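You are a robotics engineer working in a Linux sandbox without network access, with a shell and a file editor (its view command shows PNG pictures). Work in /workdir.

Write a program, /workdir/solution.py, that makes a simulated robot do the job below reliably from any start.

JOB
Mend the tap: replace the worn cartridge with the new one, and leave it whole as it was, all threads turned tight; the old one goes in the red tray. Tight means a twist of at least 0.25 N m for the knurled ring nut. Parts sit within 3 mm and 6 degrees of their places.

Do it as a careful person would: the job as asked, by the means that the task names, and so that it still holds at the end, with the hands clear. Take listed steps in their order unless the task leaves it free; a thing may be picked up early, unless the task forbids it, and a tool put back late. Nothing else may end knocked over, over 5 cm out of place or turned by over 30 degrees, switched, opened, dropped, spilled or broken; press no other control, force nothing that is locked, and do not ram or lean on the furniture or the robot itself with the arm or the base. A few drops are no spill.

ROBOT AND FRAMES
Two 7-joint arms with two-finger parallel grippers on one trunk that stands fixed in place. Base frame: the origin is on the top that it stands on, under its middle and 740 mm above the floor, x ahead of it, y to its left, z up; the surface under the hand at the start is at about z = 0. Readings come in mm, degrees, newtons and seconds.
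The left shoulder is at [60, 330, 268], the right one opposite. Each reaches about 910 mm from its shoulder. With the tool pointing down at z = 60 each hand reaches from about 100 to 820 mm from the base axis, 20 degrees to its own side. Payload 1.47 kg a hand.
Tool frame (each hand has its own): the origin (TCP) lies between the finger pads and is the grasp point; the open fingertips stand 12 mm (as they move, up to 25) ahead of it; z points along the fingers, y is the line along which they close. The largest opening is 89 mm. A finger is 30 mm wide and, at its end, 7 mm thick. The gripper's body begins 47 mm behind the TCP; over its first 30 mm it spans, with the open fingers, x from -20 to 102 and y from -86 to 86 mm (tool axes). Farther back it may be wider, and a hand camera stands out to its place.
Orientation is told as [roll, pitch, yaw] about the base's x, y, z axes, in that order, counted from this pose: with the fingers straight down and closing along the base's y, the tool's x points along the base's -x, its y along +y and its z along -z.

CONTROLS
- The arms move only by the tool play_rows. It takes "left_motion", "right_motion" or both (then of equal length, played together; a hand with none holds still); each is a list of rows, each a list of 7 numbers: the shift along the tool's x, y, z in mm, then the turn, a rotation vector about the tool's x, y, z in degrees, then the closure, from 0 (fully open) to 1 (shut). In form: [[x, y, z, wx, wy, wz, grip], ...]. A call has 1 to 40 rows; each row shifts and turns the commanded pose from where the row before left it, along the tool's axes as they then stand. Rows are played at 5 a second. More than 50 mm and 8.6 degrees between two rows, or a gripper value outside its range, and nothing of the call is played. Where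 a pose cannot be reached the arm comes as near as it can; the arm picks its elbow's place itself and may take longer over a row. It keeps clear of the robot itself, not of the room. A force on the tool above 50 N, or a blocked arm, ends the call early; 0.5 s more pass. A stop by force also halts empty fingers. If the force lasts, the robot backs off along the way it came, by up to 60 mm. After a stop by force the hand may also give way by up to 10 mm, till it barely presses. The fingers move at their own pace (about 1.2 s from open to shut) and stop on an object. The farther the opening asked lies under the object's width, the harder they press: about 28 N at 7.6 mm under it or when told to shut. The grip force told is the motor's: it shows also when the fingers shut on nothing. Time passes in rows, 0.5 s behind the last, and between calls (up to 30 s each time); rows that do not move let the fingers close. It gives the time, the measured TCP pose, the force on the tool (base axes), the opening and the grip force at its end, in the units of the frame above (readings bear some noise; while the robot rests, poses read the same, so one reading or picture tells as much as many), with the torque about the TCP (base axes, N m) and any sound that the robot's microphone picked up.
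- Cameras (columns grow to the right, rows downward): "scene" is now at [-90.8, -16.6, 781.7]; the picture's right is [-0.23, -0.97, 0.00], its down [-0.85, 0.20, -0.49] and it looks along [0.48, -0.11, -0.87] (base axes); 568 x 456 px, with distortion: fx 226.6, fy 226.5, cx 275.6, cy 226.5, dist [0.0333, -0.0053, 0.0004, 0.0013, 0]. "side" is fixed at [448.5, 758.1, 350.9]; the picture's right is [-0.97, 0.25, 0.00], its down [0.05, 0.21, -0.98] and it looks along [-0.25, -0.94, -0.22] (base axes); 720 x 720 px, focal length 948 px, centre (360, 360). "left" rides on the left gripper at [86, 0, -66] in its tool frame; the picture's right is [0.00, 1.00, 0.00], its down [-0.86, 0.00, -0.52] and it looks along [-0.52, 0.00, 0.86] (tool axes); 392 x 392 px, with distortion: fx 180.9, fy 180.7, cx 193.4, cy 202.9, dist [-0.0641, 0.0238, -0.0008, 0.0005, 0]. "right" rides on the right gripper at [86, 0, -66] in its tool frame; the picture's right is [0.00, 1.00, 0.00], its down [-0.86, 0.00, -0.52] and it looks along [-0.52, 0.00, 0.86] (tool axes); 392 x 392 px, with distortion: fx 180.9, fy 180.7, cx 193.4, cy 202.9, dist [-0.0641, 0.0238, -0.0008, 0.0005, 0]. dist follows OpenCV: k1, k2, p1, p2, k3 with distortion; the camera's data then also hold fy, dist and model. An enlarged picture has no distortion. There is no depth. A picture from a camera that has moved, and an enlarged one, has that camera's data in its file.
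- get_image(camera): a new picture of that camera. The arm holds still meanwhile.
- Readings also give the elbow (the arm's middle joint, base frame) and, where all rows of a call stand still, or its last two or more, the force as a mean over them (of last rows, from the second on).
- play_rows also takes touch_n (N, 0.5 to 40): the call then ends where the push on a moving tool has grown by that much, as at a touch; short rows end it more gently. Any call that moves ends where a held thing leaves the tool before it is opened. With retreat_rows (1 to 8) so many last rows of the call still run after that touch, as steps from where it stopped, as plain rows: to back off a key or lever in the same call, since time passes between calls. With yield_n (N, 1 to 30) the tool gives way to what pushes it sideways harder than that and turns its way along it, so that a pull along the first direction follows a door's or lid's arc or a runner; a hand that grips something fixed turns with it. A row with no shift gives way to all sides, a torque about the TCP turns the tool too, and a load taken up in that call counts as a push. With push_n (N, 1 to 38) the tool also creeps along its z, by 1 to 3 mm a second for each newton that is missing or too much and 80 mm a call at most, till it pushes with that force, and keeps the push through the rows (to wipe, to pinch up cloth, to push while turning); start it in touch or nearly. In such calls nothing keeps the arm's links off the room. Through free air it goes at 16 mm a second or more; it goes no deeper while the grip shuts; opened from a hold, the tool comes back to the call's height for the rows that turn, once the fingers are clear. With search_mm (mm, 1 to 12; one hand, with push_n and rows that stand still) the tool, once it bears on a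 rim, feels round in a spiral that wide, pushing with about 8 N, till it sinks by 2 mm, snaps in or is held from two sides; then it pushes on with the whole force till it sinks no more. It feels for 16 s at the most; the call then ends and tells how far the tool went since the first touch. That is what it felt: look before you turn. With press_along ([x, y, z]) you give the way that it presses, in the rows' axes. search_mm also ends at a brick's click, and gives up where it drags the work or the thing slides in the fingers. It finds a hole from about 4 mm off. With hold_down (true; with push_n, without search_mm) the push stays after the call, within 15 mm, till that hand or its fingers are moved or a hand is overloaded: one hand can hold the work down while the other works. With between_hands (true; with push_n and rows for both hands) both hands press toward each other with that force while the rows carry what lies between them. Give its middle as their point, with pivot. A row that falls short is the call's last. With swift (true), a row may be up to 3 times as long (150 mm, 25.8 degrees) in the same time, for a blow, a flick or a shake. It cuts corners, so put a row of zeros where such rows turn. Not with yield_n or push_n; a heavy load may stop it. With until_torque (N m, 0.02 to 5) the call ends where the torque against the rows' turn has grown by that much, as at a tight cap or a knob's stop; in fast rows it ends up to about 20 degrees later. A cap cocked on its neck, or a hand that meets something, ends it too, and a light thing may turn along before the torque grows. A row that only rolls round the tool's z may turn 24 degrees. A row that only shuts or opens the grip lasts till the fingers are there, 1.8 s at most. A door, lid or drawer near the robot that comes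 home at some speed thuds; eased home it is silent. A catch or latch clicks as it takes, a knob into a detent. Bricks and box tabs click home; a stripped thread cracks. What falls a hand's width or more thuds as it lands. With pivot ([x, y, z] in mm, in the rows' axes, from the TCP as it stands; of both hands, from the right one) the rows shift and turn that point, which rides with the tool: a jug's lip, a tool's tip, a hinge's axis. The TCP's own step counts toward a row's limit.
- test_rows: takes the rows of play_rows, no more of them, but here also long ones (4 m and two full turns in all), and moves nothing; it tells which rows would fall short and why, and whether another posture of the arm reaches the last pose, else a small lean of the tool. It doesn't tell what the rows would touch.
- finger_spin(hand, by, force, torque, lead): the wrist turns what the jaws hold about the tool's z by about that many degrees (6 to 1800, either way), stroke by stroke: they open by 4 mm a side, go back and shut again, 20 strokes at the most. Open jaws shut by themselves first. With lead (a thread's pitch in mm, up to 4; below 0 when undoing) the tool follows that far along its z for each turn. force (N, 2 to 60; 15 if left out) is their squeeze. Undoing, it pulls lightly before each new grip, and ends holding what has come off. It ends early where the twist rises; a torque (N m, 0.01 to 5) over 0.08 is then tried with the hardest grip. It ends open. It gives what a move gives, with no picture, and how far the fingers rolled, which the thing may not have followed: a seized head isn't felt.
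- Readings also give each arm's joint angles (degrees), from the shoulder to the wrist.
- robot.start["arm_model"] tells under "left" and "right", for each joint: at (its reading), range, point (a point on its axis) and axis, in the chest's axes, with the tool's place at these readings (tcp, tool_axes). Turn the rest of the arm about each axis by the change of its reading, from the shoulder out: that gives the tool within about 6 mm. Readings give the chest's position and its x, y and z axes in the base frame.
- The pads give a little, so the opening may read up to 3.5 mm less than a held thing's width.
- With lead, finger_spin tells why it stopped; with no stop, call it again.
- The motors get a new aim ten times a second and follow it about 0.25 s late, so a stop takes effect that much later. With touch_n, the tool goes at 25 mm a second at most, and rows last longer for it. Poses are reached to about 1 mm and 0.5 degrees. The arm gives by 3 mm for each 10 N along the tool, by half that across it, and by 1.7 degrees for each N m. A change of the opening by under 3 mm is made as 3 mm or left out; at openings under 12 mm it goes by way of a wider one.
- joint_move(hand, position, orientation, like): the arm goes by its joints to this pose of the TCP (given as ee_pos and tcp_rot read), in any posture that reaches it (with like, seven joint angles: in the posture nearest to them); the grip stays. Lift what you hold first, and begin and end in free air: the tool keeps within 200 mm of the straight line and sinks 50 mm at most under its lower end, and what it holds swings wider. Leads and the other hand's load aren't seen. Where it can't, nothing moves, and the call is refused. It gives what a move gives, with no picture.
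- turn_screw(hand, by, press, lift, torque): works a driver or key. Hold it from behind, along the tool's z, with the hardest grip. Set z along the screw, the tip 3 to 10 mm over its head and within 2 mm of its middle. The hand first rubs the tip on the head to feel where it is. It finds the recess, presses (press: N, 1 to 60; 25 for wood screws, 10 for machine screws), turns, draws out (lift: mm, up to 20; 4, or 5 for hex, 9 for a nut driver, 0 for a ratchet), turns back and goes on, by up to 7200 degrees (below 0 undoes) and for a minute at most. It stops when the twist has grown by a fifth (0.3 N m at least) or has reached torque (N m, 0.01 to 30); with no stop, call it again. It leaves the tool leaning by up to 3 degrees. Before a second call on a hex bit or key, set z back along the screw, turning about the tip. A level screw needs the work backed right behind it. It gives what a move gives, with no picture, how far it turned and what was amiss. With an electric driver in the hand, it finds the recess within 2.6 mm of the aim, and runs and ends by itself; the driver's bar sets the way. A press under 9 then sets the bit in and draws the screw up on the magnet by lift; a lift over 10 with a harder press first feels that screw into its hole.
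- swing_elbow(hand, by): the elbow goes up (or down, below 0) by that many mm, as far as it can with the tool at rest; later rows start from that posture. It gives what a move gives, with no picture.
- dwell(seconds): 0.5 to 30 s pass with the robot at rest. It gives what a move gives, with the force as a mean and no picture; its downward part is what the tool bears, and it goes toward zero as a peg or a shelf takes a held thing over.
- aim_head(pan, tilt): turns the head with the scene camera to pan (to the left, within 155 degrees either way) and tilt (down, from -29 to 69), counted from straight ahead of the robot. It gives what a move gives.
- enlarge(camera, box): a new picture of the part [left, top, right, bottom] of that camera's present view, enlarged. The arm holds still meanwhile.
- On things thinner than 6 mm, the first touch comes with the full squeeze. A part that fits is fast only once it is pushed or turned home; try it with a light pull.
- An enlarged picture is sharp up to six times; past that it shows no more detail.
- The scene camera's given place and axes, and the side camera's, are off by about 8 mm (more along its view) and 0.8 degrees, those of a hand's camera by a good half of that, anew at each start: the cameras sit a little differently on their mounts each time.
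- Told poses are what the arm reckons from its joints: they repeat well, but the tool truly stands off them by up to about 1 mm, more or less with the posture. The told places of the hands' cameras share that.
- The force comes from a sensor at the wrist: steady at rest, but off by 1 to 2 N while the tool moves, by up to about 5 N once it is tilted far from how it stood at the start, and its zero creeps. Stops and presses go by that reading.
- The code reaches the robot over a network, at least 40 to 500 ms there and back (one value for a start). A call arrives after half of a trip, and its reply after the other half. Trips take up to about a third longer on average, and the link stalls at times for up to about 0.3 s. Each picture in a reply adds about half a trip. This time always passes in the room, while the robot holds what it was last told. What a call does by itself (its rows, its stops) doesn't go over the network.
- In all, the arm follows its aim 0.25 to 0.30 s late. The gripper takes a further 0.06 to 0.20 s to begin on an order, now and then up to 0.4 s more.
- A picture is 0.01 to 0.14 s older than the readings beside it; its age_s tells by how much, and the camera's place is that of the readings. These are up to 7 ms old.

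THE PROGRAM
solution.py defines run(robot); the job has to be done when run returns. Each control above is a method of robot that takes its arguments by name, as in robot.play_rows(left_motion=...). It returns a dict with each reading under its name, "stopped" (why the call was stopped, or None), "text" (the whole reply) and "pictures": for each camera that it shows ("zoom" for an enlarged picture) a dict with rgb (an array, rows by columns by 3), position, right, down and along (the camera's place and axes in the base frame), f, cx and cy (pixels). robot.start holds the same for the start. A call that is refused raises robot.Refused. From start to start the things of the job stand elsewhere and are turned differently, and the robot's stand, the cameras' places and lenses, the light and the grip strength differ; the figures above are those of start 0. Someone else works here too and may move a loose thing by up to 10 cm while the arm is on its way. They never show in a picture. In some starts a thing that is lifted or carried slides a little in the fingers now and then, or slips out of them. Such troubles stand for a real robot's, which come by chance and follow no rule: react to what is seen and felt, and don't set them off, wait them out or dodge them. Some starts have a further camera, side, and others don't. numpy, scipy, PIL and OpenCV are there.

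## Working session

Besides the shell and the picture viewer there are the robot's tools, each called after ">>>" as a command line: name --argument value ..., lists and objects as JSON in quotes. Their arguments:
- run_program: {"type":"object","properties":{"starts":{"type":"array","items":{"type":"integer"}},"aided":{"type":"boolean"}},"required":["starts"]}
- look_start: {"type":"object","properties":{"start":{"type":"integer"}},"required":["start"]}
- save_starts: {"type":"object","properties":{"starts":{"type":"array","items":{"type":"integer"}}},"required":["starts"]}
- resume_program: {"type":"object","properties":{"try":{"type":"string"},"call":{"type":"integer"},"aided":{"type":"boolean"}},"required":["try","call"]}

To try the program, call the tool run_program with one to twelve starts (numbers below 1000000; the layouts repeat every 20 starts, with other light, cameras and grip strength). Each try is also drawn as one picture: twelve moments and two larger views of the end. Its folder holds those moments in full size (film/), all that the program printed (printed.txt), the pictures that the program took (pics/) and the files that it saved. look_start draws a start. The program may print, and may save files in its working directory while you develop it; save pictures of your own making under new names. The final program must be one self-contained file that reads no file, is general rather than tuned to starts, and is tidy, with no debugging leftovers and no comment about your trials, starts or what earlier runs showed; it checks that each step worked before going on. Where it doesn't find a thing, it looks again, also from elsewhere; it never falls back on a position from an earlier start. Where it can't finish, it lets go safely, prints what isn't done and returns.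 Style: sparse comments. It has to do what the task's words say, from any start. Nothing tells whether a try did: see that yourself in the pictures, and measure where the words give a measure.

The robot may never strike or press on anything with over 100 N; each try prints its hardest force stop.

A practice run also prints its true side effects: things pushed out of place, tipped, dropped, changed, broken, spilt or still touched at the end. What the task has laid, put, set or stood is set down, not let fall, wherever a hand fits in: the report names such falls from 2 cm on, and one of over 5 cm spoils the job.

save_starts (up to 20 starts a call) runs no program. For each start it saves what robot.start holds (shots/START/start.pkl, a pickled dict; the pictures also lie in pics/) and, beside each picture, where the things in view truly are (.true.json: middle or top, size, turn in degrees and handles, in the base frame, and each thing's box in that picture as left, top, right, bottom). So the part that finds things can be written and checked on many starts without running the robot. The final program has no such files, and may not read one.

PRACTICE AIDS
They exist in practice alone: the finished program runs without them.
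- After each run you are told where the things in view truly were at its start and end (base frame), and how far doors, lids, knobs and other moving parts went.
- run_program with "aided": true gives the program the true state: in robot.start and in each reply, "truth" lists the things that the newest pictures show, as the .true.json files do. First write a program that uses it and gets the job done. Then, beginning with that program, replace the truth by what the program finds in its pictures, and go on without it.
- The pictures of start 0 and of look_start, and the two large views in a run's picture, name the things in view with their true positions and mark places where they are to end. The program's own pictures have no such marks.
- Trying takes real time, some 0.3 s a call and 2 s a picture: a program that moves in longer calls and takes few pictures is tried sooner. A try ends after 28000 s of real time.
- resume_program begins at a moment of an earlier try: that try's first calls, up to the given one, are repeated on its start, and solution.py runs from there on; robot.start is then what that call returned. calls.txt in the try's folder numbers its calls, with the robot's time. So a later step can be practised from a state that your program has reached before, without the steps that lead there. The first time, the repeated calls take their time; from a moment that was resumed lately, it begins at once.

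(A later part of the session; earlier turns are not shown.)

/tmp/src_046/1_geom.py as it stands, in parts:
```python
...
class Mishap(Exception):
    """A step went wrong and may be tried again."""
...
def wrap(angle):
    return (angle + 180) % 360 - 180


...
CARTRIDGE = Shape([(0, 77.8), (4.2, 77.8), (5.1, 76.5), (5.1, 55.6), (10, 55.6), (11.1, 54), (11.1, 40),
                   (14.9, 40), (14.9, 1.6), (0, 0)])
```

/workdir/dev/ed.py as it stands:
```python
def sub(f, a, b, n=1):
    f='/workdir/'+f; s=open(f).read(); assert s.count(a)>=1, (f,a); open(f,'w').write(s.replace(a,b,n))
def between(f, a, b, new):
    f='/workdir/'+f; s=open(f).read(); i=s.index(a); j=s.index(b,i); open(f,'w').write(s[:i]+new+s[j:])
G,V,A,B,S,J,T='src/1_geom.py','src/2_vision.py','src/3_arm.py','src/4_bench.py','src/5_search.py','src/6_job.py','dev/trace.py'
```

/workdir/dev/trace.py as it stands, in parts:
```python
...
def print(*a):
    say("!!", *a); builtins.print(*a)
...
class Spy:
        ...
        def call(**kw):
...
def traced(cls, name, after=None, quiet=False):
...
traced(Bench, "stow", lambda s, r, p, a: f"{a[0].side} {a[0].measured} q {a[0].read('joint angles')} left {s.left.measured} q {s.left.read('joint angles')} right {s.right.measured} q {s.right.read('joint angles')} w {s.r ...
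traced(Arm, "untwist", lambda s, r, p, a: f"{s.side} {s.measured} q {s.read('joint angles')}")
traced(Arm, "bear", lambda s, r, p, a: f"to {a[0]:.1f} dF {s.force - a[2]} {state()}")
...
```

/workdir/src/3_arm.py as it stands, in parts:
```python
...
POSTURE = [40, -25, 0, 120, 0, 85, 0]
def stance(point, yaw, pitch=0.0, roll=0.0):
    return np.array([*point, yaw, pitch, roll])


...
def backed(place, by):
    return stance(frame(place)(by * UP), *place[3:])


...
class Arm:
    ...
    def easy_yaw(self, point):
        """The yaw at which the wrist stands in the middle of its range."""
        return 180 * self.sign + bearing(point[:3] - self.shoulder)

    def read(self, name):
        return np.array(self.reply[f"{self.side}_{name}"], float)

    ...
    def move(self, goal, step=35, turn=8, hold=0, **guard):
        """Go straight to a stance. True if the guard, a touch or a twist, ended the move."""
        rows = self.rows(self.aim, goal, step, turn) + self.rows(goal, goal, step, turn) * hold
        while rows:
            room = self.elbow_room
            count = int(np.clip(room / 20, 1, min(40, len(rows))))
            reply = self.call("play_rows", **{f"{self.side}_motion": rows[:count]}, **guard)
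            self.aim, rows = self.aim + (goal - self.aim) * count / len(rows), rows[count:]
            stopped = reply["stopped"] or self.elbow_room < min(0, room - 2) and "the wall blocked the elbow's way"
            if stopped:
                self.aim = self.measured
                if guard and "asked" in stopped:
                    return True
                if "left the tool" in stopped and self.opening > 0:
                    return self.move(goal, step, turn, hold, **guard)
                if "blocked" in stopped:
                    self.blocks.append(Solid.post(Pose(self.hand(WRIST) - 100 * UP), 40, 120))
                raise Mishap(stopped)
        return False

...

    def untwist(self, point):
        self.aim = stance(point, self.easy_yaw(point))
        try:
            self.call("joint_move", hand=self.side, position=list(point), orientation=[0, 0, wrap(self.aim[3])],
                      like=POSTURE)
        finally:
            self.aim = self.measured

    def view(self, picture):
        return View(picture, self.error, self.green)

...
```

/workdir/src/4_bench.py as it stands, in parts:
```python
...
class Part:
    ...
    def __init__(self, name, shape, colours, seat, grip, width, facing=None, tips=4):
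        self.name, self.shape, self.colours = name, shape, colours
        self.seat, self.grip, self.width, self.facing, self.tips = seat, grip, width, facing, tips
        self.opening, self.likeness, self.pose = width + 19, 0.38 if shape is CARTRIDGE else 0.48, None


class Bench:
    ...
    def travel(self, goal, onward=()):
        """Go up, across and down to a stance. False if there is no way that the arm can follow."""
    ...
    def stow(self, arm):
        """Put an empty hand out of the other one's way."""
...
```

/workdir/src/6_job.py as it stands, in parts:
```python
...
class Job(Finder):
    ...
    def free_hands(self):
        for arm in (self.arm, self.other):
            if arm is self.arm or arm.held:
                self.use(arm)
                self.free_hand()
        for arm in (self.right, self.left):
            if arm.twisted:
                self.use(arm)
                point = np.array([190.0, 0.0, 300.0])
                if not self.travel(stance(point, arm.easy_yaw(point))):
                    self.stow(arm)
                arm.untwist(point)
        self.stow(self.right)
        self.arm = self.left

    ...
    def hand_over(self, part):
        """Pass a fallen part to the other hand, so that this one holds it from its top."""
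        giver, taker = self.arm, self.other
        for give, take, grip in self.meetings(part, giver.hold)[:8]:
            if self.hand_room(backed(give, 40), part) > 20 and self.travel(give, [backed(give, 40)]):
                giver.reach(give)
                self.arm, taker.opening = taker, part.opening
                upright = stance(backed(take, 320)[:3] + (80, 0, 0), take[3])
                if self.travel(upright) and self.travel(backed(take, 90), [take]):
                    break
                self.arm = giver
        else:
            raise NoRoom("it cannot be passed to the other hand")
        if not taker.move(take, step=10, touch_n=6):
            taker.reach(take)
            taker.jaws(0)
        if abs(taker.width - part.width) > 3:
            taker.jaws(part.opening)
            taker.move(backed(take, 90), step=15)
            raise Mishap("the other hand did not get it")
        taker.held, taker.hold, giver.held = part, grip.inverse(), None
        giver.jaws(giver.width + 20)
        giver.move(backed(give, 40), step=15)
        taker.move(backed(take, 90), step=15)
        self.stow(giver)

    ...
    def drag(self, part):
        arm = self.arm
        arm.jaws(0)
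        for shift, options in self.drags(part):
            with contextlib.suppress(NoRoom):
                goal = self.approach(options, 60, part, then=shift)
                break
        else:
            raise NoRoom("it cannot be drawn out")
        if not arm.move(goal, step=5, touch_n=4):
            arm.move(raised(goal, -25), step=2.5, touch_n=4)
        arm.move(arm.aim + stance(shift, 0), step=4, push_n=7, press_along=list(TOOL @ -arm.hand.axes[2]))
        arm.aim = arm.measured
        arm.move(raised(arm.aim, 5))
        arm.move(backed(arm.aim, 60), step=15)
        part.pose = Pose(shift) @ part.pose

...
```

```bash
cd /workdir && grep -n "stow\|untwist\|^!!\|DROP\|hand_over\|grasp\|identify\|approach" runs/051_start192/log.txt | cut -c1-260 | tail -32 | head -24
```

```text
140:      identify worn cartridge at [ 67.6 -49.2   0. ] [[0.23, 0.27]] -> 0.00  
141:      approach worn cartridge [ 88. -20. 200. 180.   0.   0.] strain 85 room 23 q [ 53.8 -24.5  29.3 142.5  13.5  59.9  74.1] 
142:        approach worn cartridge [253.8  91.9 200.  120.    0.    0. ] strain -9 room 63 q [ 53.5 -31.   -2.8 150.2  -1.2  60.8  -8.5] 
143:      identify worn cartridge at [80.6 -8.1  0. ] [[0.22, 0.25]] -> 0.00  
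144:      approach worn cartridge [ 256. -100.  200.  120.    0.    0.] strain 5 room 116 q [ 58.    2.2   7.5 119.2   0.1  58.5   5.2] 
145:        approach worn cartridge [267.9 -96.2 200.  210.    0.    0. ] strain 94 room 91 q [ 57.1   2.3   6.9 119.   -0.2  58.4  94.1] 
146:      identify worn cartridge at [267.9 -96.2   0. ] [[0.21, 0.35]] -> 0.13  
147:      approach worn cartridge [256. -60. 200. 120.   0.   0.] strain 3 room 102 q [ 55.6  -4.6   7.4 126.9   1.1  57.6   2.5] 
148:        approach worn cartridge [258. -58. 200.  30.   0.   0.] strain -87 room 102 q [ 57.2  -4.8   5.6 127.    0.6  57.6 -87.5] 
149:      identify worn cartridge at [258. -58.   0.] [[0.23, 0.42]] -> 0.18  
150:      approach worn cartridge [ 300. -116.  200.  120.    0.    0.] strain 2 room 100 q [ 56.1   8.4   5.8 111.4  -0.7  60.1   2.3] 
151:      approach worn cartridge [ 228. -248.  200.  120.    0.    0.] strain 14 room 72 q [65.6 27.2 10.5 85.5 -4.9 67.7 16.9] 
152:        approach worn cartridge [ 240.2 -256.6  200.   210.     0.     0. ] strain 103 room 103 q [ 76.9  29.5  -5.4  81.7   3.   68.9 101. ] 
153:      identify worn cartridge at [ 240.2 -256.6    0. ] [[0.49, 0.53]] -> 0.48 (array([ 260.8, -247.8,   16.8]), 87, 27) TILTED [261.0, -249.0, 14.0] 90 yaw 117.0 z [-8.0, 36.0] 
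156:        approach worn cartridge [ 239.6 -258.6   27.    27.1    0.     0. ] strain -80 room 31 q [ 55.5  38.7  22.5  89.1 -16.7  55.4 -69.8] 
157:      grasp worn cartridge #363 t=448 at l [ 239.6 -259.1   27.5   26.7    0.1    0.3] F=[ 0.1  0.1 -0.4] w=28.9 
158:      hand_over RAISED Mishap('the other hand did not get it') #387 t=488 at r [ 289.7 -100.1  330.6 -180.1    0.2  -90.3] F=[-0.1  0.2 -0.4] w=40.8 []
159:!! worn cartridge: the other hand did not get it
160:      stow RAISED NoRoom('the right hand cannot make way') #389 t=491 at r [ 289.4 -100.   331.1 -180.     0.   -89.9] F=[ 0.   0.6 -0.7] w=40.8 []
161:!! worn cartridge: the right hand cannot make way
162:      stow RAISED NoRoom('the right hand cannot make way') #391 t=495 at r [ 289.4 -100.   331.1 -180.     0.   -89.9] F=[ 0.1  0.5 -0.6] w=40.8 []
163:!! worn cartridge: the right hand cannot make way
164:      stow RAISED NoRoom('the right hand cannot make way') #393 t=499 at r [ 289.4 -100.   331.1 -180.     0.   -89.9] F=[-0.1  0.3 -0.6] w=40.8 []
165:!! worn cartridge: the right hand cannot make way
```

```bash
cd /workdir && awk 'NR>=362 && NR<=392' runs/051_start192/calls.txt | cut -c1-220; grep -n "#3[6-9][0-9] " runs/051_start192/log.txt | cut -c1-250 | head -30
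```

```text
362 446.0 s play_rows
363 447.8 s play_rows
364 450.0 s play_rows
365 450.2 s test_rows
366 454.4 s play_rows
367 461.3 s play_rows
368 462.3 s play_rows
369 463.3 s play_rows
370 464.3 s play_rows
371 465.4 s play_rows
372 466.4 s play_rows
373 466.5 s test_rows
374 468.7 s play_rows
375 470.9 s play_rows
376 472.0 s play_rows
377 473.0 s play_rows
378 473.1 s test_rows
379 475.6 s play_rows
380 477.6 s play_rows
381 478.4 s play_rows
382 479.5 s swing_elbow
383 480.5 s play_rows
384 481.6 s play_rows
385 485.1 s play_rows
386 486.3 s play_rows
387 487.7 s play_rows
388 489.8 s play_rows
389 490.6 s play_rows
390 494.0 s play_rows
391 494.8 s play_rows
392 498.2 s play_rows
157:      grasp worn cartridge #363 t=448 at l [ 239.6 -259.1   27.5   26.7    0.1    0.3] F=[ 0.1  0.1 -0.4] w=28.9 
158:      hand_over RAISED Mishap('the other hand did not get it') #387 t=488 at r [ 289.7 -100.1  330.6 -180.1    0.2  -90.3] F=[-0.1  0.2 -0.4] w=40.8 []
160:      stow RAISED NoRoom('the right hand cannot make way') #389 t=491 at r [ 289.4 -100.   331.1 -180.     0.   -89.9] F=[ 0.   0.6 -0.7] w=40.8 []
162:      stow RAISED NoRoom('the right hand cannot make way') #391 t=495 at r [ 289.4 -100.   331.1 -180.     0.   -89.9] F=[ 0.1  0.5 -0.6] w=40.8 []
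164:      stow RAISED NoRoom('the right hand cannot make way') #393 t=499 at r [ 289.4 -100.   331.1 -180.     0.   -89.9] F=[-0.1  0.3 -0.6] w=40.8 []
166:      stow RAISED NoRoom('the right hand cannot make way') #395 t=503 at r [ 289.4 -100.   331.1 -180.     0.   -89.9] F=[ 0.1  0.6 -0.6] w=40.8 []
168:      stow RAISED NoRoom('the right hand cannot make way') #397 t=508 at r [ 289.4 -100.   331.1 -180.     0.   -89.9] F=[ 0.2  0.5 -0.5] w=40.8 []
170:      stow RAISED NoRoom('the right hand cannot make way') #399 t=512 at r [ 289.4 -100.   331.1 -180.     0.   -89.9] F=[ 0.1  0.2 -0.7] w=40.8 []
172:transfer RAISED GiveUp('the worn cartridge could not be handled') #399 t=512 at r [ 289.4 -100.   331.1 -180.     0.   -89.9] F=[ 0.1  0.2 -0.7] w=40.8 []
```

```bash
cd /workdir && cat > solution.py <<'E'
import numpy as np
from PIL import Image
def run(robot):
    s=robot.start
    print(s["text"][:900])
    a=robot.get_image(camera="scene")
    b=robot.get_image(camera="right"); c=robot.get_image(camera="left")
    for t in c.get("truth",[]) if isinstance(c.get("truth"),list) else []:
        if 'worn' in t['name']: print(t)
    ims=[np.array(Image.fromarray(r["pictures"][k]["rgb"]).resize((500,500))) for r,k in((a,"scene"),(b,"right"),(c,"left"))]
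    Image.fromarray(np.hstack(ims)).save("probe.png")
E
```

```text
(no output)
```

>>> resume_program --try "051_start192" --call 385 --aided true

```text
start 192: the program ran to its end; ended at 486 s after 3 calls; force stops 0; side effects: tp worn is still touched; picture: runs/054_start192/film.png
truly, at the start (base frame, mm): new cartridge middle [191.0, -41.0, 39.0], turned 149.0 degrees; chrome dome middle [170.0, 100.0, 122.0], turned -90.0 degrees; mixer lever middle [136.0, 100.0, 158.0], turned -90.0 degrees; worn cartridge middle [168.0, 100.0, 121.0], turned -90.0 degrees; scrap top [142.0, -165.0, 4.0], turned -109.0 degrees; leaflet middle [386.0, 137.0, 133.0], turned -72.0 degrees; red tray middle [142.0, -165.0, 13.0], turned -109.0 degrees
truly, at the end (base frame, mm): new cartridge middle [191.0, -41.0, 39.0], turned 149.0 degrees; knurled ring nut middle [265.0, -25.0, 9.0], turned -23.0 degrees; chrome dome middle [365.0, -200.0, 17.0], turned -90.0 degrees; mixer lever middle [276.0, -122.0, 14.0], turned -154.0 degrees; worn cartridge middle [289.0, 22.0, 316.0], turned 11.0 degrees; scrap top [141.0, -165.0, 4.0], turned -109.0 degrees; leaflet middle [386.0, 137.0, 133.0], turned -72.0 degrees; red tray middle [141.0, -165.0, 13.0], turned -109.0 degrees
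t: 485.1
left_ee_pos: [290.5, 43.8, 340.8]
left_tcp_rot: [0.0, 3.4, -90.4]
left_contact_force: [-0.9, 0.9, -0.5]
left_ft_torque: [0.02, -0.05, -0.02]
left_gripper_width: 28.9
left_grasp_force: 27.9
left_joint angles: [39.7, -19.6, 10.5, 117.2, 1.3, 84.7, 139.0]
left_elbow: [15.9, 354.0, 561.0]
right_ee_pos: [290.3, -40.2, 329.8]
right_tcp_rot: [-90.2, 0.2, 180.0]
right_contact_force: [0.6, -0.5, -0.7]
right_ft_torque: [0.06, 0.0, -0.01]
right_gripper_width: 40.8
right_grasp_force: 0.2
right_joint angles: [24.1, -38.3, -8.6, 166.5, 97.2, 73.3, -40.6]
right_elbow: [-65.9, -395.0, 530.0]
right joints allow a turn about the tool's z of: [210.0, -130.0]
chest position: [0.0, -0.0, 267.9]
chest axes: [[1.0, 0.0, 0.0], [0.0, 1.0, 0.0], [0.0, 0.0, 1.0]]
head pan, tilt: [14.7, 68.8]
stopped in row 7 (right hand): the force on the tool changed by as much as was asked; the commanded pose now lies o
{'name': 'worn cartridge', 'centre': [289.0, 22.0, 316.0], 'size': [30.0, 33.0, 78.0], 'yaw': 11.0, 'tilt': 102, 'foot_top_z': [286.0, 346.0]}
```

View /workdir/runs/054_start192/probe.png

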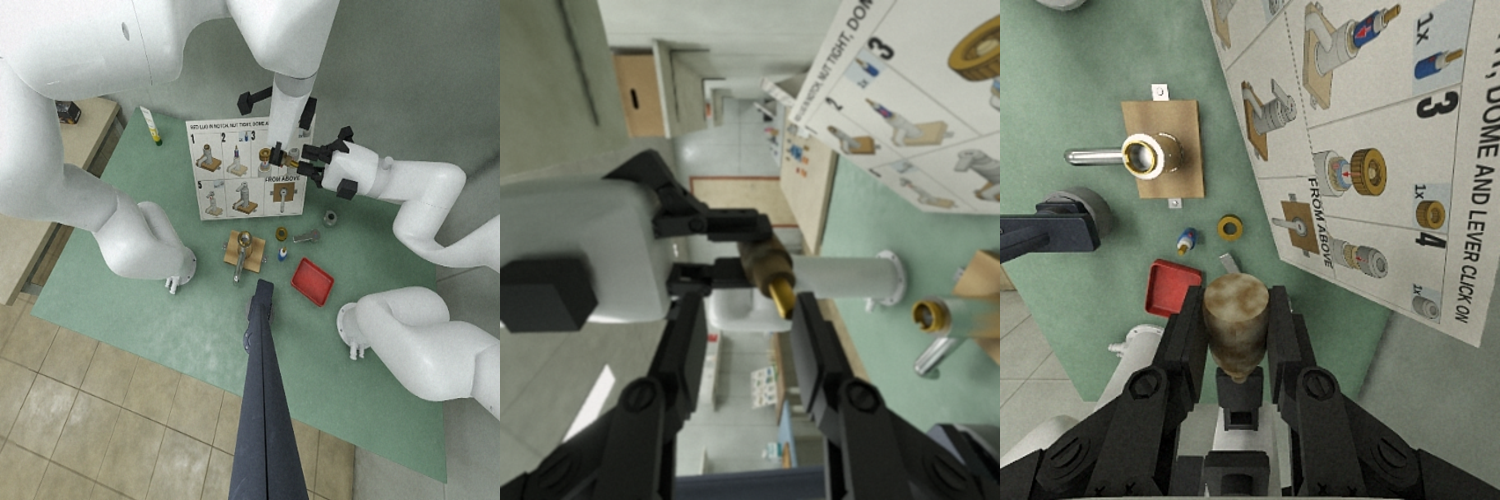

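```bash
cd /workdir && cat > solution.py <<'E'
import numpy as np
def run(robot):
    r=robot.start
    for k in range(3):
        q=np.array(r["right_joint angles"]); print(r["t"], q, r["right_elbow"], r["right_ee_pos"], r["right_tcp_rot"])
        like=q+np.sign(q[1])*np.array([20,0,-20,0,0,0,0])
        try: r=robot.joint_move(hand="right",position=list(r["right_ee_pos"]),orientation=list(r["right_tcp_rot"]),like=[float(v) for v in like])
        except robot.Refused as e: print("refused",e)
    q=np.array(r["right_joint angles"]); print(r["t"], q, r["right_elbow"], r["right_ee_pos"], r["right_tcp_rot"]); print(r["text"][-400:])
E
```

```text
(no output)
```

>>> resume_program --try "051_start228" --call 204

```text
start 228: the program ran to its end; ended at 307 s after 3 calls; force stops 0; side effects: tp dome is still touched; picture: runs/055_start228/film.png
truly, at the start (base frame, mm): new cartridge middle [165.0, 115.0, 39.0], turned -72.0 degrees; chrome dome middle [270.0, 250.0, 122.0], turned -90.0 degrees; mixer lever middle [236.0, 250.0, 158.0], turned -90.0 degrees; worn cartridge middle [268.0, 250.0, 121.0], turned -90.0 degrees; scrap top [357.0, 55.0, 4.0], turned -83.0 degrees; leaflet middle [512.0, 395.0, 133.0], turned -87.0 degrees; red tray middle [357.0, 55.0, 13.0], turned -83.0 degrees
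truly, at the end (base frame, mm): new cartridge middle [165.0, 115.0, 39.0], turned -72.0 degrees; knurled ring nut middle [270.0, 250.0, 117.0], turned -90.0 degrees; chrome dome middle [368.0, 77.0, 329.0], turned 0.0 degrees; mixer lever middle [209.0, 25.0, 14.0], turned -90.0 degrees; worn cartridge middle [269.0, 250.0, 121.0], turned -90.0 degrees; scrap top [357.0, 54.0, 4.0], turned -83.0 degrees; red tray middle [357.0, 54.0, 13.0], turned -83.0 degrees; leaflet middle [512.0, 395.0, 133.0], turned -87.0 degrees
304.0 [ 23.3 -37.9  -9.7 147.3  41.8  48.5 -16.6] [-64.0, -393.0, 531.0] [408.7, -146.1, 329.1] [-42.0, 20.9, -179.8]
305.1 [  8.7 -36.8   1.5 146.   50.1  54.6 -22.6] [-72.0, -349.1, 534.1] [409.1, -145.6, 329.6] [-42.0, 20.9, -179.8]
306.2 [ -7.8 -37.9  13.7 144.9  57.8  62.1 -27.9] [-76.9, -298.9, 531.0] [409.1, -145.2, 329.9] [-41.9, 20.9, -179.8]
307.2 [-20.6 -40.3  22.5 144.1  63.1  69.1 -31.4] [-76.1, -258.0, 523.1] [409.2, -145.3, 330.7] [-41.9, 20.9, -179.8]
330.7]
right_tcp_rot: [-41.9, 20.9, -179.8]
right_contact_force: [-0.6, -0.6, 0.0]
right_ft_torque: [0.06, -0.06, -0.03]
right_gripper_width: 70.7
right_grasp_force: 0.0
right_joint angles: [-20.6, -40.3, 22.5, 144.1, 63.1, 69.1, -31.4]
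right_elbow: [-76.1, -258.0, 523.1]
chest position: [0.1, -0.1, 268.0]
chest axes: [[1.0, 0.0, 0.0], [0.0, 1.0, 0.0], [0.0, 0.0, 1.0]]
head pan, tilt: [22.3, 62.7]
```

```bash
cd /workdir && cp -r src /tmp/src_055 && python3 - <<'E'
exec(open('/workdir/dev/ed.py').read())
sub(A,'''            stopped = reply["stopped"] or self.elbow_room''','''            if not reply["stopped"] and self.elbow_room < min(0, room - 2) and self.aim[2] > 150:
                self.tuck_elbow()
            stopped = reply["stopped"] or self.elbow_room''')
between(A,'    def untwist(self, point):','    def view(self, picture)','''    def move_joints(self, goal, like):
        """Go by the joints to a stance, in the posture nearest to some joint angles."""
        try:
            self.call("joint_move", hand=self.side, position=list(goal[:3]), orientation=list(wrap(goal[:2:-1])),
                      like=list(like))
        except self.robot.Refused as reason:
            raise Mishap(reason)
        self.aim = goal

    def tuck_elbow(self):
        """Swing the elbow inward while the hand keeps its place."""
        joints = self.read("joint angles")
        self.move_joints(self.aim, joints + np.sign(joints[1]) * np.array([25, 0, -25, 0, 0, 0, 0]))

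''')
sub(J,'''                point = np.array([190.0, 0.0, 300.0])
                if not self.travel(stance(point, arm.easy_yaw(point))):
                    self.stow(arm)
                arm.untwist(point)
''','''                point = np.array([210, -50 * arm.sign, 300])
                goal = stance(point, arm.easy_yaw(point))
                if not self.travel(goal):
                    self.stow(arm)
                arm.move_joints(goal, POSTURE)
''')
sub(J,'''            taker.move(backed(take, 90), step=15)
            raise Mishap("the other''','''            taker.move(backed(take, 90), step=15)
            self.travel(upright)
            raise Mishap("the other''')
sub(J,'stance(shift, 0), step=4, push_n=7','stance(shift, 0), step=2, push_n=7')
sub(B,'''        self.opening, self.likeness, self.pose = width + 19, 0.38 if shape is CARTRIDGE else 0.48, None
''','''        self.opening, self.likeness = max(width + 19, 60), 0.38 if shape is CARTRIDGE else 0.48
        self.pose = None
''')
sub(T,'traced(Arm, "untwist"','traced(Arm, "move_joints"')
sub(T,"""f"{s.side} {s.measured} q {s.read('joint angles')}")""","""f"{s.side} {s.measured} q {s.read('joint angles')} elbow {s.read('elbow')}")""")
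E
./mk dev/trace.py dev/drop.py; awk 'length>120' src/*.py; python3 /tmp/m2.py 045_start168 045_start162 2>&1| grep -v "^[a-z]" | tail -20 | cut -c1-160
```

```text
045_start168 [270.4 249.7   0. ] [406.  395.5   0. ]
   left ['44', '', '66666663', '66666366', '442', '66666666', '44244444', '']
   right ['86', '', '98899984', '98899984', '663', '99999999', 'r8368888', '']
045_start162 [169.3 200.2   0. ] [310.  233.5   0. ]
   left ['r4', '', '66666663', '66666366', 'r4r', '66666666', 'r4244444', '']
   right ['8r', '', '98899984', '98899984', 'r6r', '9999r999', 'rrr68888', '']
```

>>> run_program --starts '[228,190,188,192,194,248,242,250,241,245,247,253]' --aided true

```text
start 228: the program ran to its end; ended at 926 s after 633 calls; force stops 0; side effects: none; picture: runs/056_start228/film.png
truly, at the start (base frame, mm): new cartridge middle [165.0, 115.0, 39.0], turned -72.0 degrees; chrome dome middle [270.0, 250.0, 122.0], turned -90.0 degrees; mixer lever middle [236.0, 250.0, 158.0], turned -90.0 degrees; worn cartridge middle [268.0, 250.0, 121.0], turned -90.0 degrees; scrap top [357.0, 55.0, 4.0], turned -83.0 degrees; leaflet middle [512.0, 395.0, 133.0], turned -87.0 degrees; red tray middle [357.0, 55.0, 13.0], turned -83.0 degrees
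truly, at the end (base frame, mm): new cartridge middle [268.0, 250.0, 121.0], turned -88.0 degrees; chrome dome middle [270.0, 250.0, 122.0], turned 18.0 degrees; mixer lever middle [237.0, 250.0, 158.0], turned -91.0 degrees; worn cartridge middle [355.0, 56.0, 43.0], turned -88.0 degrees; scrap top [357.0, 55.0, 4.0], turned -83.0 degrees; red tray middle [357.0, 55.0, 13.0], turned -83.0 degrees; leaflet middle [512.0, 395.0, 133.0], turned -87.0 degrees
dome: the held thing left the tool
ring nut: the held thing left the tool

start 190: the program ran to its end; ended at 2312 s after 1371 calls; force stops 0; side effects: none; picture: runs/056_start190/film.png
truly, at the start (base frame, mm): new cartridge middle [319.0, 210.0, 39.0], turned 103.0 degrees; chrome dome middle [220.0, 200.0, 122.0], turned -90.0 degrees; mixer lever middle [186.0, 200.0, 158.0], turned -90.0 degrees; worn cartridge middle [218.0, 200.0, 121.0], turned -90.0 degrees; scrap top [165.0, -12.0, 4.0], turned -103.0 degrees; leaflet middle [512.0, 223.0, 133.0], turned -85.0 degrees; red tray middle [165.0, -12.0, 13.0], turned -103.0 degrees; contact glue tube middle [540.0, 710.0, 75.0], turned -99.0 degrees
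truly, at the end (base frame, mm): new cartridge middle [218.0, 200.0, 121.0], turned -91.0 degrees; chrome dome middle [220.0, 200.0, 122.0], turned -171.0 degrees; mixer lever middle [186.0, 201.0, 158.0], turned -92.0 degrees; worn cartridge middle [185.0, -19.0, 43.0], turned -28.0 degrees; scrap top [187.0, -19.0, 4.0], turned -118.0 degrees; red tray middle [187.0, -19.0, 13.0], turned -118.0 degrees
dome: the held thing left the tool
worn cartridge: the held thing left the tool
ring nut: the held thing left the tool

start 188: the program ran to its end; ended at 341 s after 235 calls; force stops 0; side effects: none; picture: runs/056_start188/film.png
truly, at the start (base frame, mm): new cartridge middle [165.0, 116.0, 39.0], turned -72.0 degrees; chrome dome middle [270.0, 250.0, 122.0], turned -90.0 degrees; mixer lever middle [236.0, 250.0, 158.0], turned -90.0 degrees; worn cartridge middle [268.0, 250.0, 121.0], turned -90.0 degrees; scrap top [357.0, 55.0, 4.0], turned -83.0 degrees; leaflet middle [511.0, 395.0, 133.0], turned -87.0 degrees; red tray middle [357.0, 55.0, 13.0], turned -83.0 degrees; contact glue tube middle [590.0, 760.0, 75.0], turned -99.0 degrees
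truly, at the end (base frame, mm): new cartridge middle [165.0, 116.0, 39.0], turned -72.0 degrees; chrome dome middle [270.0, 250.0, 122.0], turned -90.0 degrees; mixer lever middle [343.0, 75.0, 18.0], turned -80.0 degrees; worn cartridge middle [268.0, 250.0, 121.0], turned -90.0 degrees; scrap top [368.0, 56.0, 4.0], turned -87.0 degrees; leaflet middle [511.0, 395.0, 133.0], turned -87.0 degrees; red tray middle [368.0, 56.0, 13.0], turned -87.0 degrees
lever: the held thing left the tool
lever: stopped in row 8 (left hand): the held thing left the tool; the commanded pose is now the measured one
lever: stopped in row 3 (right hand): the held thing left the tool; the commanded pose is now the measured one
lever: the right hand cannot make way
lever: the right hand cannot make way
lever: the right hand cannot make way
lever: the right hand cannot make way
lever: the right hand cannot make way
Stopped: the lever could not be handled. Not done: take the lever off, take the dome off, unscrew the ring nut, put the worn cartridge in the tray, fit the new cartridge, tighten the ring nut, snap the dome on, snap the lever on.

start 192: the program ran to its end; ended at 1108 s after 838 calls; force stops 0; side effects: tp worn was dropped, not set down; picture: runs/056_start192/film.png
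truly, at the start (base frame, mm): new cartridge middle [191.0, -41.0, 39.0], turned 149.0 degrees; chrome dome middle [170.0, 100.0, 122.0], turned -90.0 degrees; mixer lever middle [136.0, 100.0, 158.0], turned -90.0 degrees; worn cartridge middle [168.0, 100.0, 121.0], turned -90.0 degrees; scrap top [142.0, -165.0, 4.0], turned -109.0 degrees; leaflet middle [386.0, 137.0, 133.0], turned -72.0 degrees; red tray middle [142.0, -165.0, 13.0], turned -109.0 degrees
truly, at the end (base frame, mm): new cartridge middle [168.0, 100.0, 121.0], turned -91.0 degrees; chrome dome middle [170.0, 100.0, 122.0], turned -91.0 degrees; mixer lever middle [136.0, 100.0, 158.0], turned -90.0 degrees; worn cartridge middle [139.0, -174.0, 43.0], turned -83.0 degrees; scrap top [139.0, -167.0, 4.0], turned -110.0 degrees; red tray middle [139.0, -167.0, 13.0], turned -110.0 degrees; leaflet middle [389.0, 138.0, 133.0], turned -71.0 degrees
ring nut: stopped in row 19 (left hand): the held thing left the tool; the commanded pose is now the measured one
worn cartridge: the held thing left the tool

start 194: the program ran to its end; ended at 2179 s after 1336 calls; force stops 0; side effects: none; picture: runs/056_start194/film.png
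truly, at the start (base frame, mm): new cartridge middle [231.0, 4.0, 39.0], turned 94.0 degrees; chrome dome middle [220.0, 150.0, 122.0], turned -90.0 degrees; mixer lever middle [186.0, 150.0, 158.0], turned -90.0 degrees; worn cartridge middle [218.0, 150.0, 121.0], turned -90.0 degrees; scrap top [129.0, -37.0, 4.0], turned -2.0 degrees; leaflet middle [487.0, 345.0, 133.0], turned -111.0 degrees; contact glue tube middle [540.0, 660.0, 75.0], turned -99.0 degrees
truly, at the end (base frame, mm): new cartridge middle [218.0, 150.0, 121.0], turned -92.0 degrees; chrome dome middle [220.0, 150.0, 122.0], turned 88.0 degrees; mixer lever middle [186.0, 150.0, 158.0], turned -89.0 degrees; worn cartridge middle [129.0, -50.0, 43.0], turned -125.0 degrees; scrap top [129.0, -79.0, 4.0], turned 22.0 degrees; red tray middle [129.0, -79.0, 13.0], turned 22.0 degrees
worn cartridge: the held thing left the tool
dome: the held thing left the tool
lever: the held thing left the tool
lever: stopped in row 5 (right hand): the held thing left the tool; the commanded pose is now the measured one

start 248: the program ran to its end; ended at 714 s after 463 calls; force stops 0; side effects: none; picture: runs/056_start248/film.png
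truly, at the start (base frame, mm): new cartridge middle [165.0, 116.0, 39.0], turned -72.0 degrees; chrome dome middle [270.0, 250.0, 122.0], turned -90.0 degrees; mixer lever middle [236.0, 250.0, 158.0], turned -90.0 degrees; worn cartridge middle [268.0, 250.0, 121.0], turned -90.0 degrees; scrap top [357.0, 55.0, 4.0], turned -83.0 degrees; leaflet middle [511.0, 395.0, 133.0], turned -87.0 degrees; red tray middle [357.0, 55.0, 13.0], turned -83.0 degrees
truly, at the end (base frame, mm): new cartridge middle [268.0, 250.0, 121.0], turned -90.0 degrees; chrome dome middle [270.0, 250.0, 122.0], turned -91.0 degrees; mixer lever middle [236.0, 251.0, 158.0], turned -91.0 degrees; worn cartridge middle [357.0, 55.0, 43.0], turned -87.0 degrees; scrap top [357.0, 55.0, 4.0], turned -83.0 degrees; red tray middle [357.0, 55.0, 13.0], turned -83.0 degrees; leaflet middle [511.0, 395.0, 133.0], turned -87.0 degrees

start 242: the program ran to its end; ended at 1327 s after 540 calls; force stops 0; side effects: none; picture: runs/056_start242/film.png
truly, at the start (base frame, mm): new cartridge middle [202.0, -15.0, 39.0], turned 87.0 degrees; chrome dome middle [170.0, 200.0, 122.0], turned -90.0 degrees; mixer lever middle [136.0, 200.0, 158.0], turned -90.0 degrees; worn cartridge middle [168.0, 200.0, 121.0], turned -90.0 degrees; scrap top [173.0, -155.0, 4.0], turned -76.0 degrees; leaflet middle [414.0, 230.0, 133.0], turned -89.0 degrees; contact glue tube middle [490.0, 710.0, 75.0], turned -99.0 degrees
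truly, at the end (base frame, mm): new cartridge middle [416.0, -175.0, 39.0], turned -138.0 degrees; knurled ring nut middle [315.0, -175.0, 9.0], turned -145.0 degrees; chrome dome middle [242.0, 54.0, 17.0], turned -131.0 degrees; mixer lever middle [296.0, -47.0, 14.0], turned -147.0 degrees; worn cartridge middle [169.0, -157.0, 43.0], turned -121.0 degrees; scrap top [173.0, -155.0, 4.0], turned -76.0 degrees; red tray middle [173.0, -155.0, 13.0], turned -76.0 degrees; leaflet middle [414.0, 230.0, 133.0], turned -89.0 degrees
new cartridge: the held thing left the tool
new cartridge: the left hand cannot make way
new cartridge: the hand has no room
new cartridge: the hand has no room
new cartridge: the hand has no room
new cartridge: the hand has no room
new cartridge: the hand has no room
new cartridge: the hand has no room
Stopped: the new cartridge could not be handled. Not done: fit the new cartridge, tighten the ring nut, snap the dome on, snap the lever on.

start 250: the program ran to its end; ended at 1689 s after 1009 calls; force stops 0; side effects: none; picture: runs/056_start250/film.png
truly, at the start (base frame, mm): new cartridge middle [319.0, 210.0, 39.0], turned 103.0 degrees; chrome dome middle [220.0, 200.0, 122.0], turned -90.0 degrees; mixer lever middle [186.0, 200.0, 158.0], turned -90.0 degrees; worn cartridge middle [218.0, 200.0, 121.0], turned -90.0 degrees; scrap top [165.0, -12.0, 4.0], turned -103.0 degrees; leaflet middle [512.0, 223.0, 133.0], turned -85.0 degrees
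truly, at the end (base frame, mm): new cartridge middle [219.0, 200.0, 121.0], turned -90.0 degrees; chrome dome middle [220.0, 200.0, 122.0], turned -88.0 degrees; mixer lever middle [187.0, 199.0, 158.0], turned -88.0 degrees; worn cartridge middle [162.0, -19.0, 43.0], turned -87.0 degrees; scrap top [161.0, -25.0, 4.0], turned -102.0 degrees; red tray middle [161.0, -25.0, 13.0], turned -102.0 degrees
lever: the held thing left the tool
new cartridge: the held thing left the tool
ring nut: the held thing left the tool
lever: the held thing left the tool

start 241: the program ran to its end; ended at 881 s after 575 calls; force stops 0; side effects: none; picture: runs/056_start241/film.png
truly, at the start (base frame, mm): new cartridge middle [393.0, 35.0, 39.0], turned 47.0 degrees; chrome dome middle [220.0, 150.0, 122.0], turned -90.0 degrees; mixer lever middle [186.0, 150.0, 158.0], turned -90.0 degrees; scrap top [272.0, -191.0, 4.0], turned -107.0 degrees; leaflet middle [462.0, 320.0, 133.0], turned -106.0 degrees; red tray middle [272.0, -191.0, 13.0], turned -107.0 degrees
truly, at the end (base frame, mm): new cartridge middle [218.0, 150.0, 121.0], turned -90.0 degrees; chrome dome middle [220.0, 150.0, 122.0], turned -90.0 degrees; mixer lever middle [186.0, 150.0, 158.0], turned -89.0 degrees; worn cartridge middle [273.0, -194.0, 43.0], turned -83.0 degrees; scrap top [272.0, -191.0, 4.0], turned -107.0 degrees; red tray middle [272.0, -191.0, 13.0], turned -107.0 degrees
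ring nut: the held thing left the tool

start 245: the program ran to its end; ended at 1803 s after 990 calls; force stops 0; side effects: none; picture: runs/056_start245/film.png
truly, at the start (base frame, mm): new cartridge middle [218.0, 40.0, 39.0], turned -81.0 degrees; chrome dome middle [170.0, 150.0, 122.0], turned -90.0 degrees; mixer lever middle [136.0, 150.0, 158.0], turned -90.0 degrees; scrap top [188.0, -77.0, 4.0], turned -126.0 degrees; leaflet middle [435.0, 241.0, 133.0], turned -76.0 degrees; contact glue tube middle [490.0, 660.0, 75.0], turned -99.0 degrees; red tray middle [188.0, -77.0, 13.0], turned -126.0 degrees
truly, at the end (base frame, mm): new cartridge middle [168.0, 150.0, 121.0], turned -90.0 degrees; chrome dome middle [170.0, 150.0, 122.0], turned 119.0 degrees; mixer lever middle [136.0, 151.0, 158.0], turned -91.0 degrees; worn cartridge middle [173.0, -108.0, 43.0], turned -101.0 degrees; scrap top [172.0, -109.0, 4.0], turned -135.0 degrees; red tray middle [172.0, -109.0, 13.0], turned -135.0 degrees
lever: the held thing left the tool
dome: stopped in row 4 (left hand): the held thing left the tool; the commanded pose is now the measured one
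new cartridge: it is not where it was
new cartridge: stopped in row 6 (left hand): the held thing left the tool; the commanded pose is now the measured one
new cartridge: the held thing left the tool
dome: the held thing left the tool

start 247: the program ran to its end; ended at 773 s after 319 calls; force stops 0; side effects: none; picture: runs/056_start247/film.png
truly, at the start (base frame, mm): new cartridge middle [267.0, 181.0, 39.0], turned -100.0 degrees; chrome dome middle [170.0, 150.0, 122.0], turned -90.0 degrees; mixer lever middle [136.0, 150.0, 158.0], turned -90.0 degrees; scrap top [52.0, -175.0, 4.0], turned -61.0 degrees; leaflet middle [504.0, 131.0, 133.0], turned -88.0 degrees; contact glue tube middle [490.0, 660.0, 75.0], turned -99.0 degrees
truly, at the end (base frame, mm): new cartridge middle [267.0, 181.0, 39.0], turned -100.0 degrees; knurled ring nut middle [170.0, 150.0, 117.0], turned -90.0 degrees; chrome dome middle [170.0, 150.0, 122.0], turned -90.0 degrees; mixer lever middle [-15.0, 132.0, 17.0], turned -52.0 degrees; worn cartridge middle [168.0, 150.0, 121.0], turned -90.0 degrees; scrap top [52.0, -175.0, 4.0], turned -61.0 degrees; leaflet middle [504.0, 131.0, 133.0], turned -88.0 degrees
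lever: the held thing left the tool
Stopped: the lever was not found. Not done: take the lever off, take the dome off, unscrew the ring nut, put the worn cartridge in the tray, fit the new cartridge, tighten the ring nut, snap the dome on, snap the lever on.

start 253: the program ran to its end; ended at 1153 s after 626 calls; force stops 0; side effects: none; picture: runs/056_start253/film.png
truly, at the start (base frame, mm): new cartridge middle [346.0, -12.0, 39.0], turned -111.0 degrees; chrome dome middle [270.0, 100.0, 122.0], turned -90.0 degrees; mixer lever middle [236.0, 100.0, 158.0], turned -90.0 degrees; worn cartridge middle [268.0, 100.0, 121.0], turned -90.0 degrees; scrap top [188.0, -111.0, 4.0], turned -136.0 degrees; leaflet middle [495.0, 218.0, 133.0], turned -86.0 degrees; red tray middle [188.0, -111.0, 13.0], turned -136.0 degrees
truly, at the end (base frame, mm): new cartridge middle [348.0, -12.0, 39.0], turned -111.0 degrees; knurled ring nut middle [270.0, 100.0, 117.0], turned -90.0 degrees; chrome dome middle [77.0, 34.0, 17.0], turned -70.0 degrees; mixer lever middle [270.0, 274.0, 14.0], turned -140.0 degrees; worn cartridge middle [269.0, 100.0, 121.0], turned -90.0 degrees; scrap top [188.0, -111.0, 4.0], turned -136.0 degrees; leaflet middle [495.0, 218.0, 133.0], turned -86.0 degrees
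dome: the held thing left the tool
dome: no hand can get at it
dome: no hand can get at it
dome: no hand can get at it
dome: no hand can get at it
dome: no hand can get at it
dome: no hand can get at it
dome: no hand can get at it
Stopped: the dome could not be handled. Not done: take the dome off, unscrew the ring nut, put the worn cartridge in the tray, fit the new cartridge, tighten the ring nut, snap the dome on, snap the lever on.
```

```bash
cd /workdir; W=250 ./lg 056_start188 14 44
```

```text
    grasp lever #59 t=78 at l [270.6 250.3 167.2 180.6   0.2   0.2] F=[0.1 0.2 0.4] w=41.6 
   #62 play_rows ['heard: pop']
    bear  to 175.2 dF [-2.1  1.2 -1.5] #62 t=82 at l [271.1 249.7 172.8 180.7   0.1   0.2] F=[-2.   1.3 -1.3] w=41.6 
      sight lever [0.76] [271.2 249.7 174.3] -179.9 err [ 0.7 -0.3  0.3] 0.1deg 
      sight lever [0.76] [270.9 249.6 174.1] -180.0 err [ 0.4 -0.4  0.1] 0.0deg 
    inspect lever hold [  0.4   0.4 -23.3] -0.7 err [ 0.4 -0.4  0.1] 0.0deg 
#### DROP lever transfer:lever/park:lever/approach #66 t=90 at l [247.4 139.1 196.7 165.2   0.3  -0.1] F=[0.1 0.1 0. ] w=0.0
    approach RAISED Mishap('the held thing left the tool') #66 t=90 at l [247.4 139.1 196.7 165.2   0.3  -0.1] F=[0.1 0.1 0. ] w=0.0 []
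!! lever: the held thing left the tool
      release lever #68 t=95 at l [247.4 139.1 196.7 165.2   0.3  -0.1] F=[ 0.  -0.1  0. ] w=60.4 
      stow  right [ 469.7 -260.   330.   -40.2   -0.1   -0.1] q [  21.7  -12.6  -10.5  113.2   -2.5   79.2 -127.9] left [247.4 139.1 205.6 165.2   0.4   0. ] q [ 18.4 -45.2  23.9 155.1  17.9  68.2  14.2] right [ 469.7 -260.   330.   -40.2   -0.1   -0
    free_hands  #71 t=96 at l [247.4 139.1 205.6 165.2   0.4   0. ] F=[-0.2  0.4  0.1] w=60.4 
      approach lever [247.  138.8 200.  120.    0.    0. ] strain -14 room 64 q [ 29.3 -42.   14.5 155.9  10.8  65.6 -24.4] 
        approach lever [253.6 138.9 200.  210.    0.    0. ] strain 75 room 59 q [ 31.  -40.4  12.3 155.3   8.9  64.6  66.5] 
      identify lever at [253.6 138.9   0. ] [[0.62, 0.64]] -> 0.58 (array([283.1, 133. ,  20.9]), 90, 159) TILTED [271.0, 101.0, 17.0] 90 yaw -111.0 z [-10.0, 44.0] [18s]
    search lever {'name': 'mixer lever', 'centre': [271.0, 101.0, 17.0], 'size': [42.0, 109.0, 27.0], 'yaw': -111.0, 'tilt': 90, 'foot_top_z': [-10.0, 44.0]} [22s]
    find_tray  moved 10 [ 1. -3.] 
        approach lever [247.9  66.7  27.   69.3   0.    0. ] strain -56 room 20 q [ 64.  -13.8 -10.  157.3  -3.9  36.3 -53.1] 
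      grasp lever #91 t=133 at l [248.1  67.   26.4  69.5   0.2   0. ] F=[0.1 0.3 0. ] w=6.8 
   #92 play_rows ['stopped in row 8 (left hand): the held thing left the tool; the commanded pose is now the measured one']
    retrieve RAISED Mishap('stopped in row 8 (left hand): the held thing left the tool; the commanded pose is now the measured one') #92 t=135 at l [247.5  66.6  76.4  69.5  -0.1   0.1] F=[-0.1  0.6 -0.3] w=0.0 []
!! lever: stopped in row 8 (left hand): the held thing left the tool; the commanded pose is now the measured one
      release lever #94 t=140 at l [247.7  66.4  76.6  69.6  -0.2   0.2] F=[-0.2  0.1 -0.2] w=60.4 
      stow  right [ 469.7 -260.   330.   -40.2   -0.1   -0.1] q [  21.7  -12.6  -10.5  113.2   -2.5   79.2 -127.9] left [247.7  66.9 204.5  69.6  -0.1   0.1] q [ 61.9 -27.7  -6.8 146.9  -3.6  60.9 -52.8] right [ 469.7 -260.   330.   -40.2   -0.1   -0
    free_hands  #97 t=142 at l [247.7  66.9 204.5  69.6  -0.1   0.1] F=[0.2 0.3 0.1] w=60.4 
      approach lever [282.6 132.6 200.  150.    0.    0. ] strain 12 room 63 q [ 41.  -33.4   0.4 151.9   0.4  61.3  11. ] 
        approach lever [281.1 132.7 200.   60.    0.    0. ] strain -78 room 70 q [ 59.8 -34.9 -16.7 151.8 -10.5  62.4 -69.2] 
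      identify lever at [281.1 132.7   0. ] [[0.57, 0.57]] -> 0.48 (array([281. , 123.1,  20.9]), 90, 158) TILTED [267.0, 92.0, 17.0] 90 yaw -113.0 z [-10.0, 44.0] [22s]
      approach lever [228.  64. 200. 120.   0.   0.] strain -2 room 108 q [ 54.2 -29.6   3.3 149.3   1.9  60.1  -3.8] 
        approach lever [242.7  67.1 200.  210.    0.    0. ] strain 85 room 104 q [ 35.8 -29.5  17.8 148.1  10.1  60.5  76.4] 
          approach lever [280.8 123.6 200.   30.    0.    0. ] strain -107 room 68 q [  54.5  -32.9  -10.6  151.2   -6.6   61.1 -101.4] 
        identify lever at [280.8 123.6   0. ] [[0.52, 0.65]] -> 0.49 (array([280.8, 123.1,  20.9]), 90, 160) TILTED [267.0, 92.0, 17.0] 90 yaw -113.0 z [-10.0, 44.0] [27s]
      identify lever at [242.7  67.1   0. ] [[0.52, 0.65]] -> 0.54 (array([280.8, 123.6,  20.9]), 90, 157) TILTED [267.0, 92.0, 17.0] 90 yaw -113.0 z [-10.0, 44.0] [53s]
    search lever {'name': 'mixer lever', 'centre': [267.0, 92.0, 17.0], 'size': [42.0, 109.0, 27.0], 'yaw': -113.0, 'tilt': 90, 'foot_top_z': [-10.0, 44.0]} [87s]
    find_tray  moved 3 [ 3. -1.] 
        approach lever [243.4  58.5  27.   67.4   0.    0. ] strain -57 room 26 q [ 51.4 -12.4   4.9 156.5   1.6  35.9 -57.9] 
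      grasp lever #131 t=212 at l [243.1  57.7  27.2  67.3   0.3  -0.3] F=[-0.1 -0.1  0.3] w=6.8 
        stow  left [288.6 398.6 328.8 180.3   0.    0. ] q [  8.3 -50.1 -15.  138.3 -11.5  90.7  -1.4] left [288.6 398.6 328.8 180.3   0.    0. ] q [  8.3 -50.1 -15.  138.3 -11.5  90.7  -1.4] right [ 364.9  -25.5  329.2 -180.     0.   -90.1] q [ 26.6
      hand_over lever #188 t=276 at r [ 364.9  -25.5  329.2 -180.     0.   -90.1] F=[ 0.2  0.5 -0.4] w=41.6 [65s]
    retrieve lever #188 t=276 at r [ 364.9  -25.5  329.2 -180.     0.   -90.1] F=[ 0.2  0.5 -0.4] w=41.6 [77s]
   #211 play_rows ['heard: thud', 'stopped in row 3 (right hand): the held thing left the tool; the commanded pose is now the measured one']
        approach RAISED Mishap('stopped in row 3 (right hand): the held thing left the tool; the commanded pose is now the measured one') #211 t=308 at r [240.1  50.1 322.2   4.5  -0.4   0. ] F=[-0.4 -0.4 -0.2] w=20.3 []
!! lever: stopped in row 3 (right hand): the held thing left the tool; the commanded pose is now the measured one
      release lever #217 t=316 at r [240.2  50.  322.    4.4  -0.4  -0.1] F=[-0.3 -0.2 -0.2] w=60.8 
```

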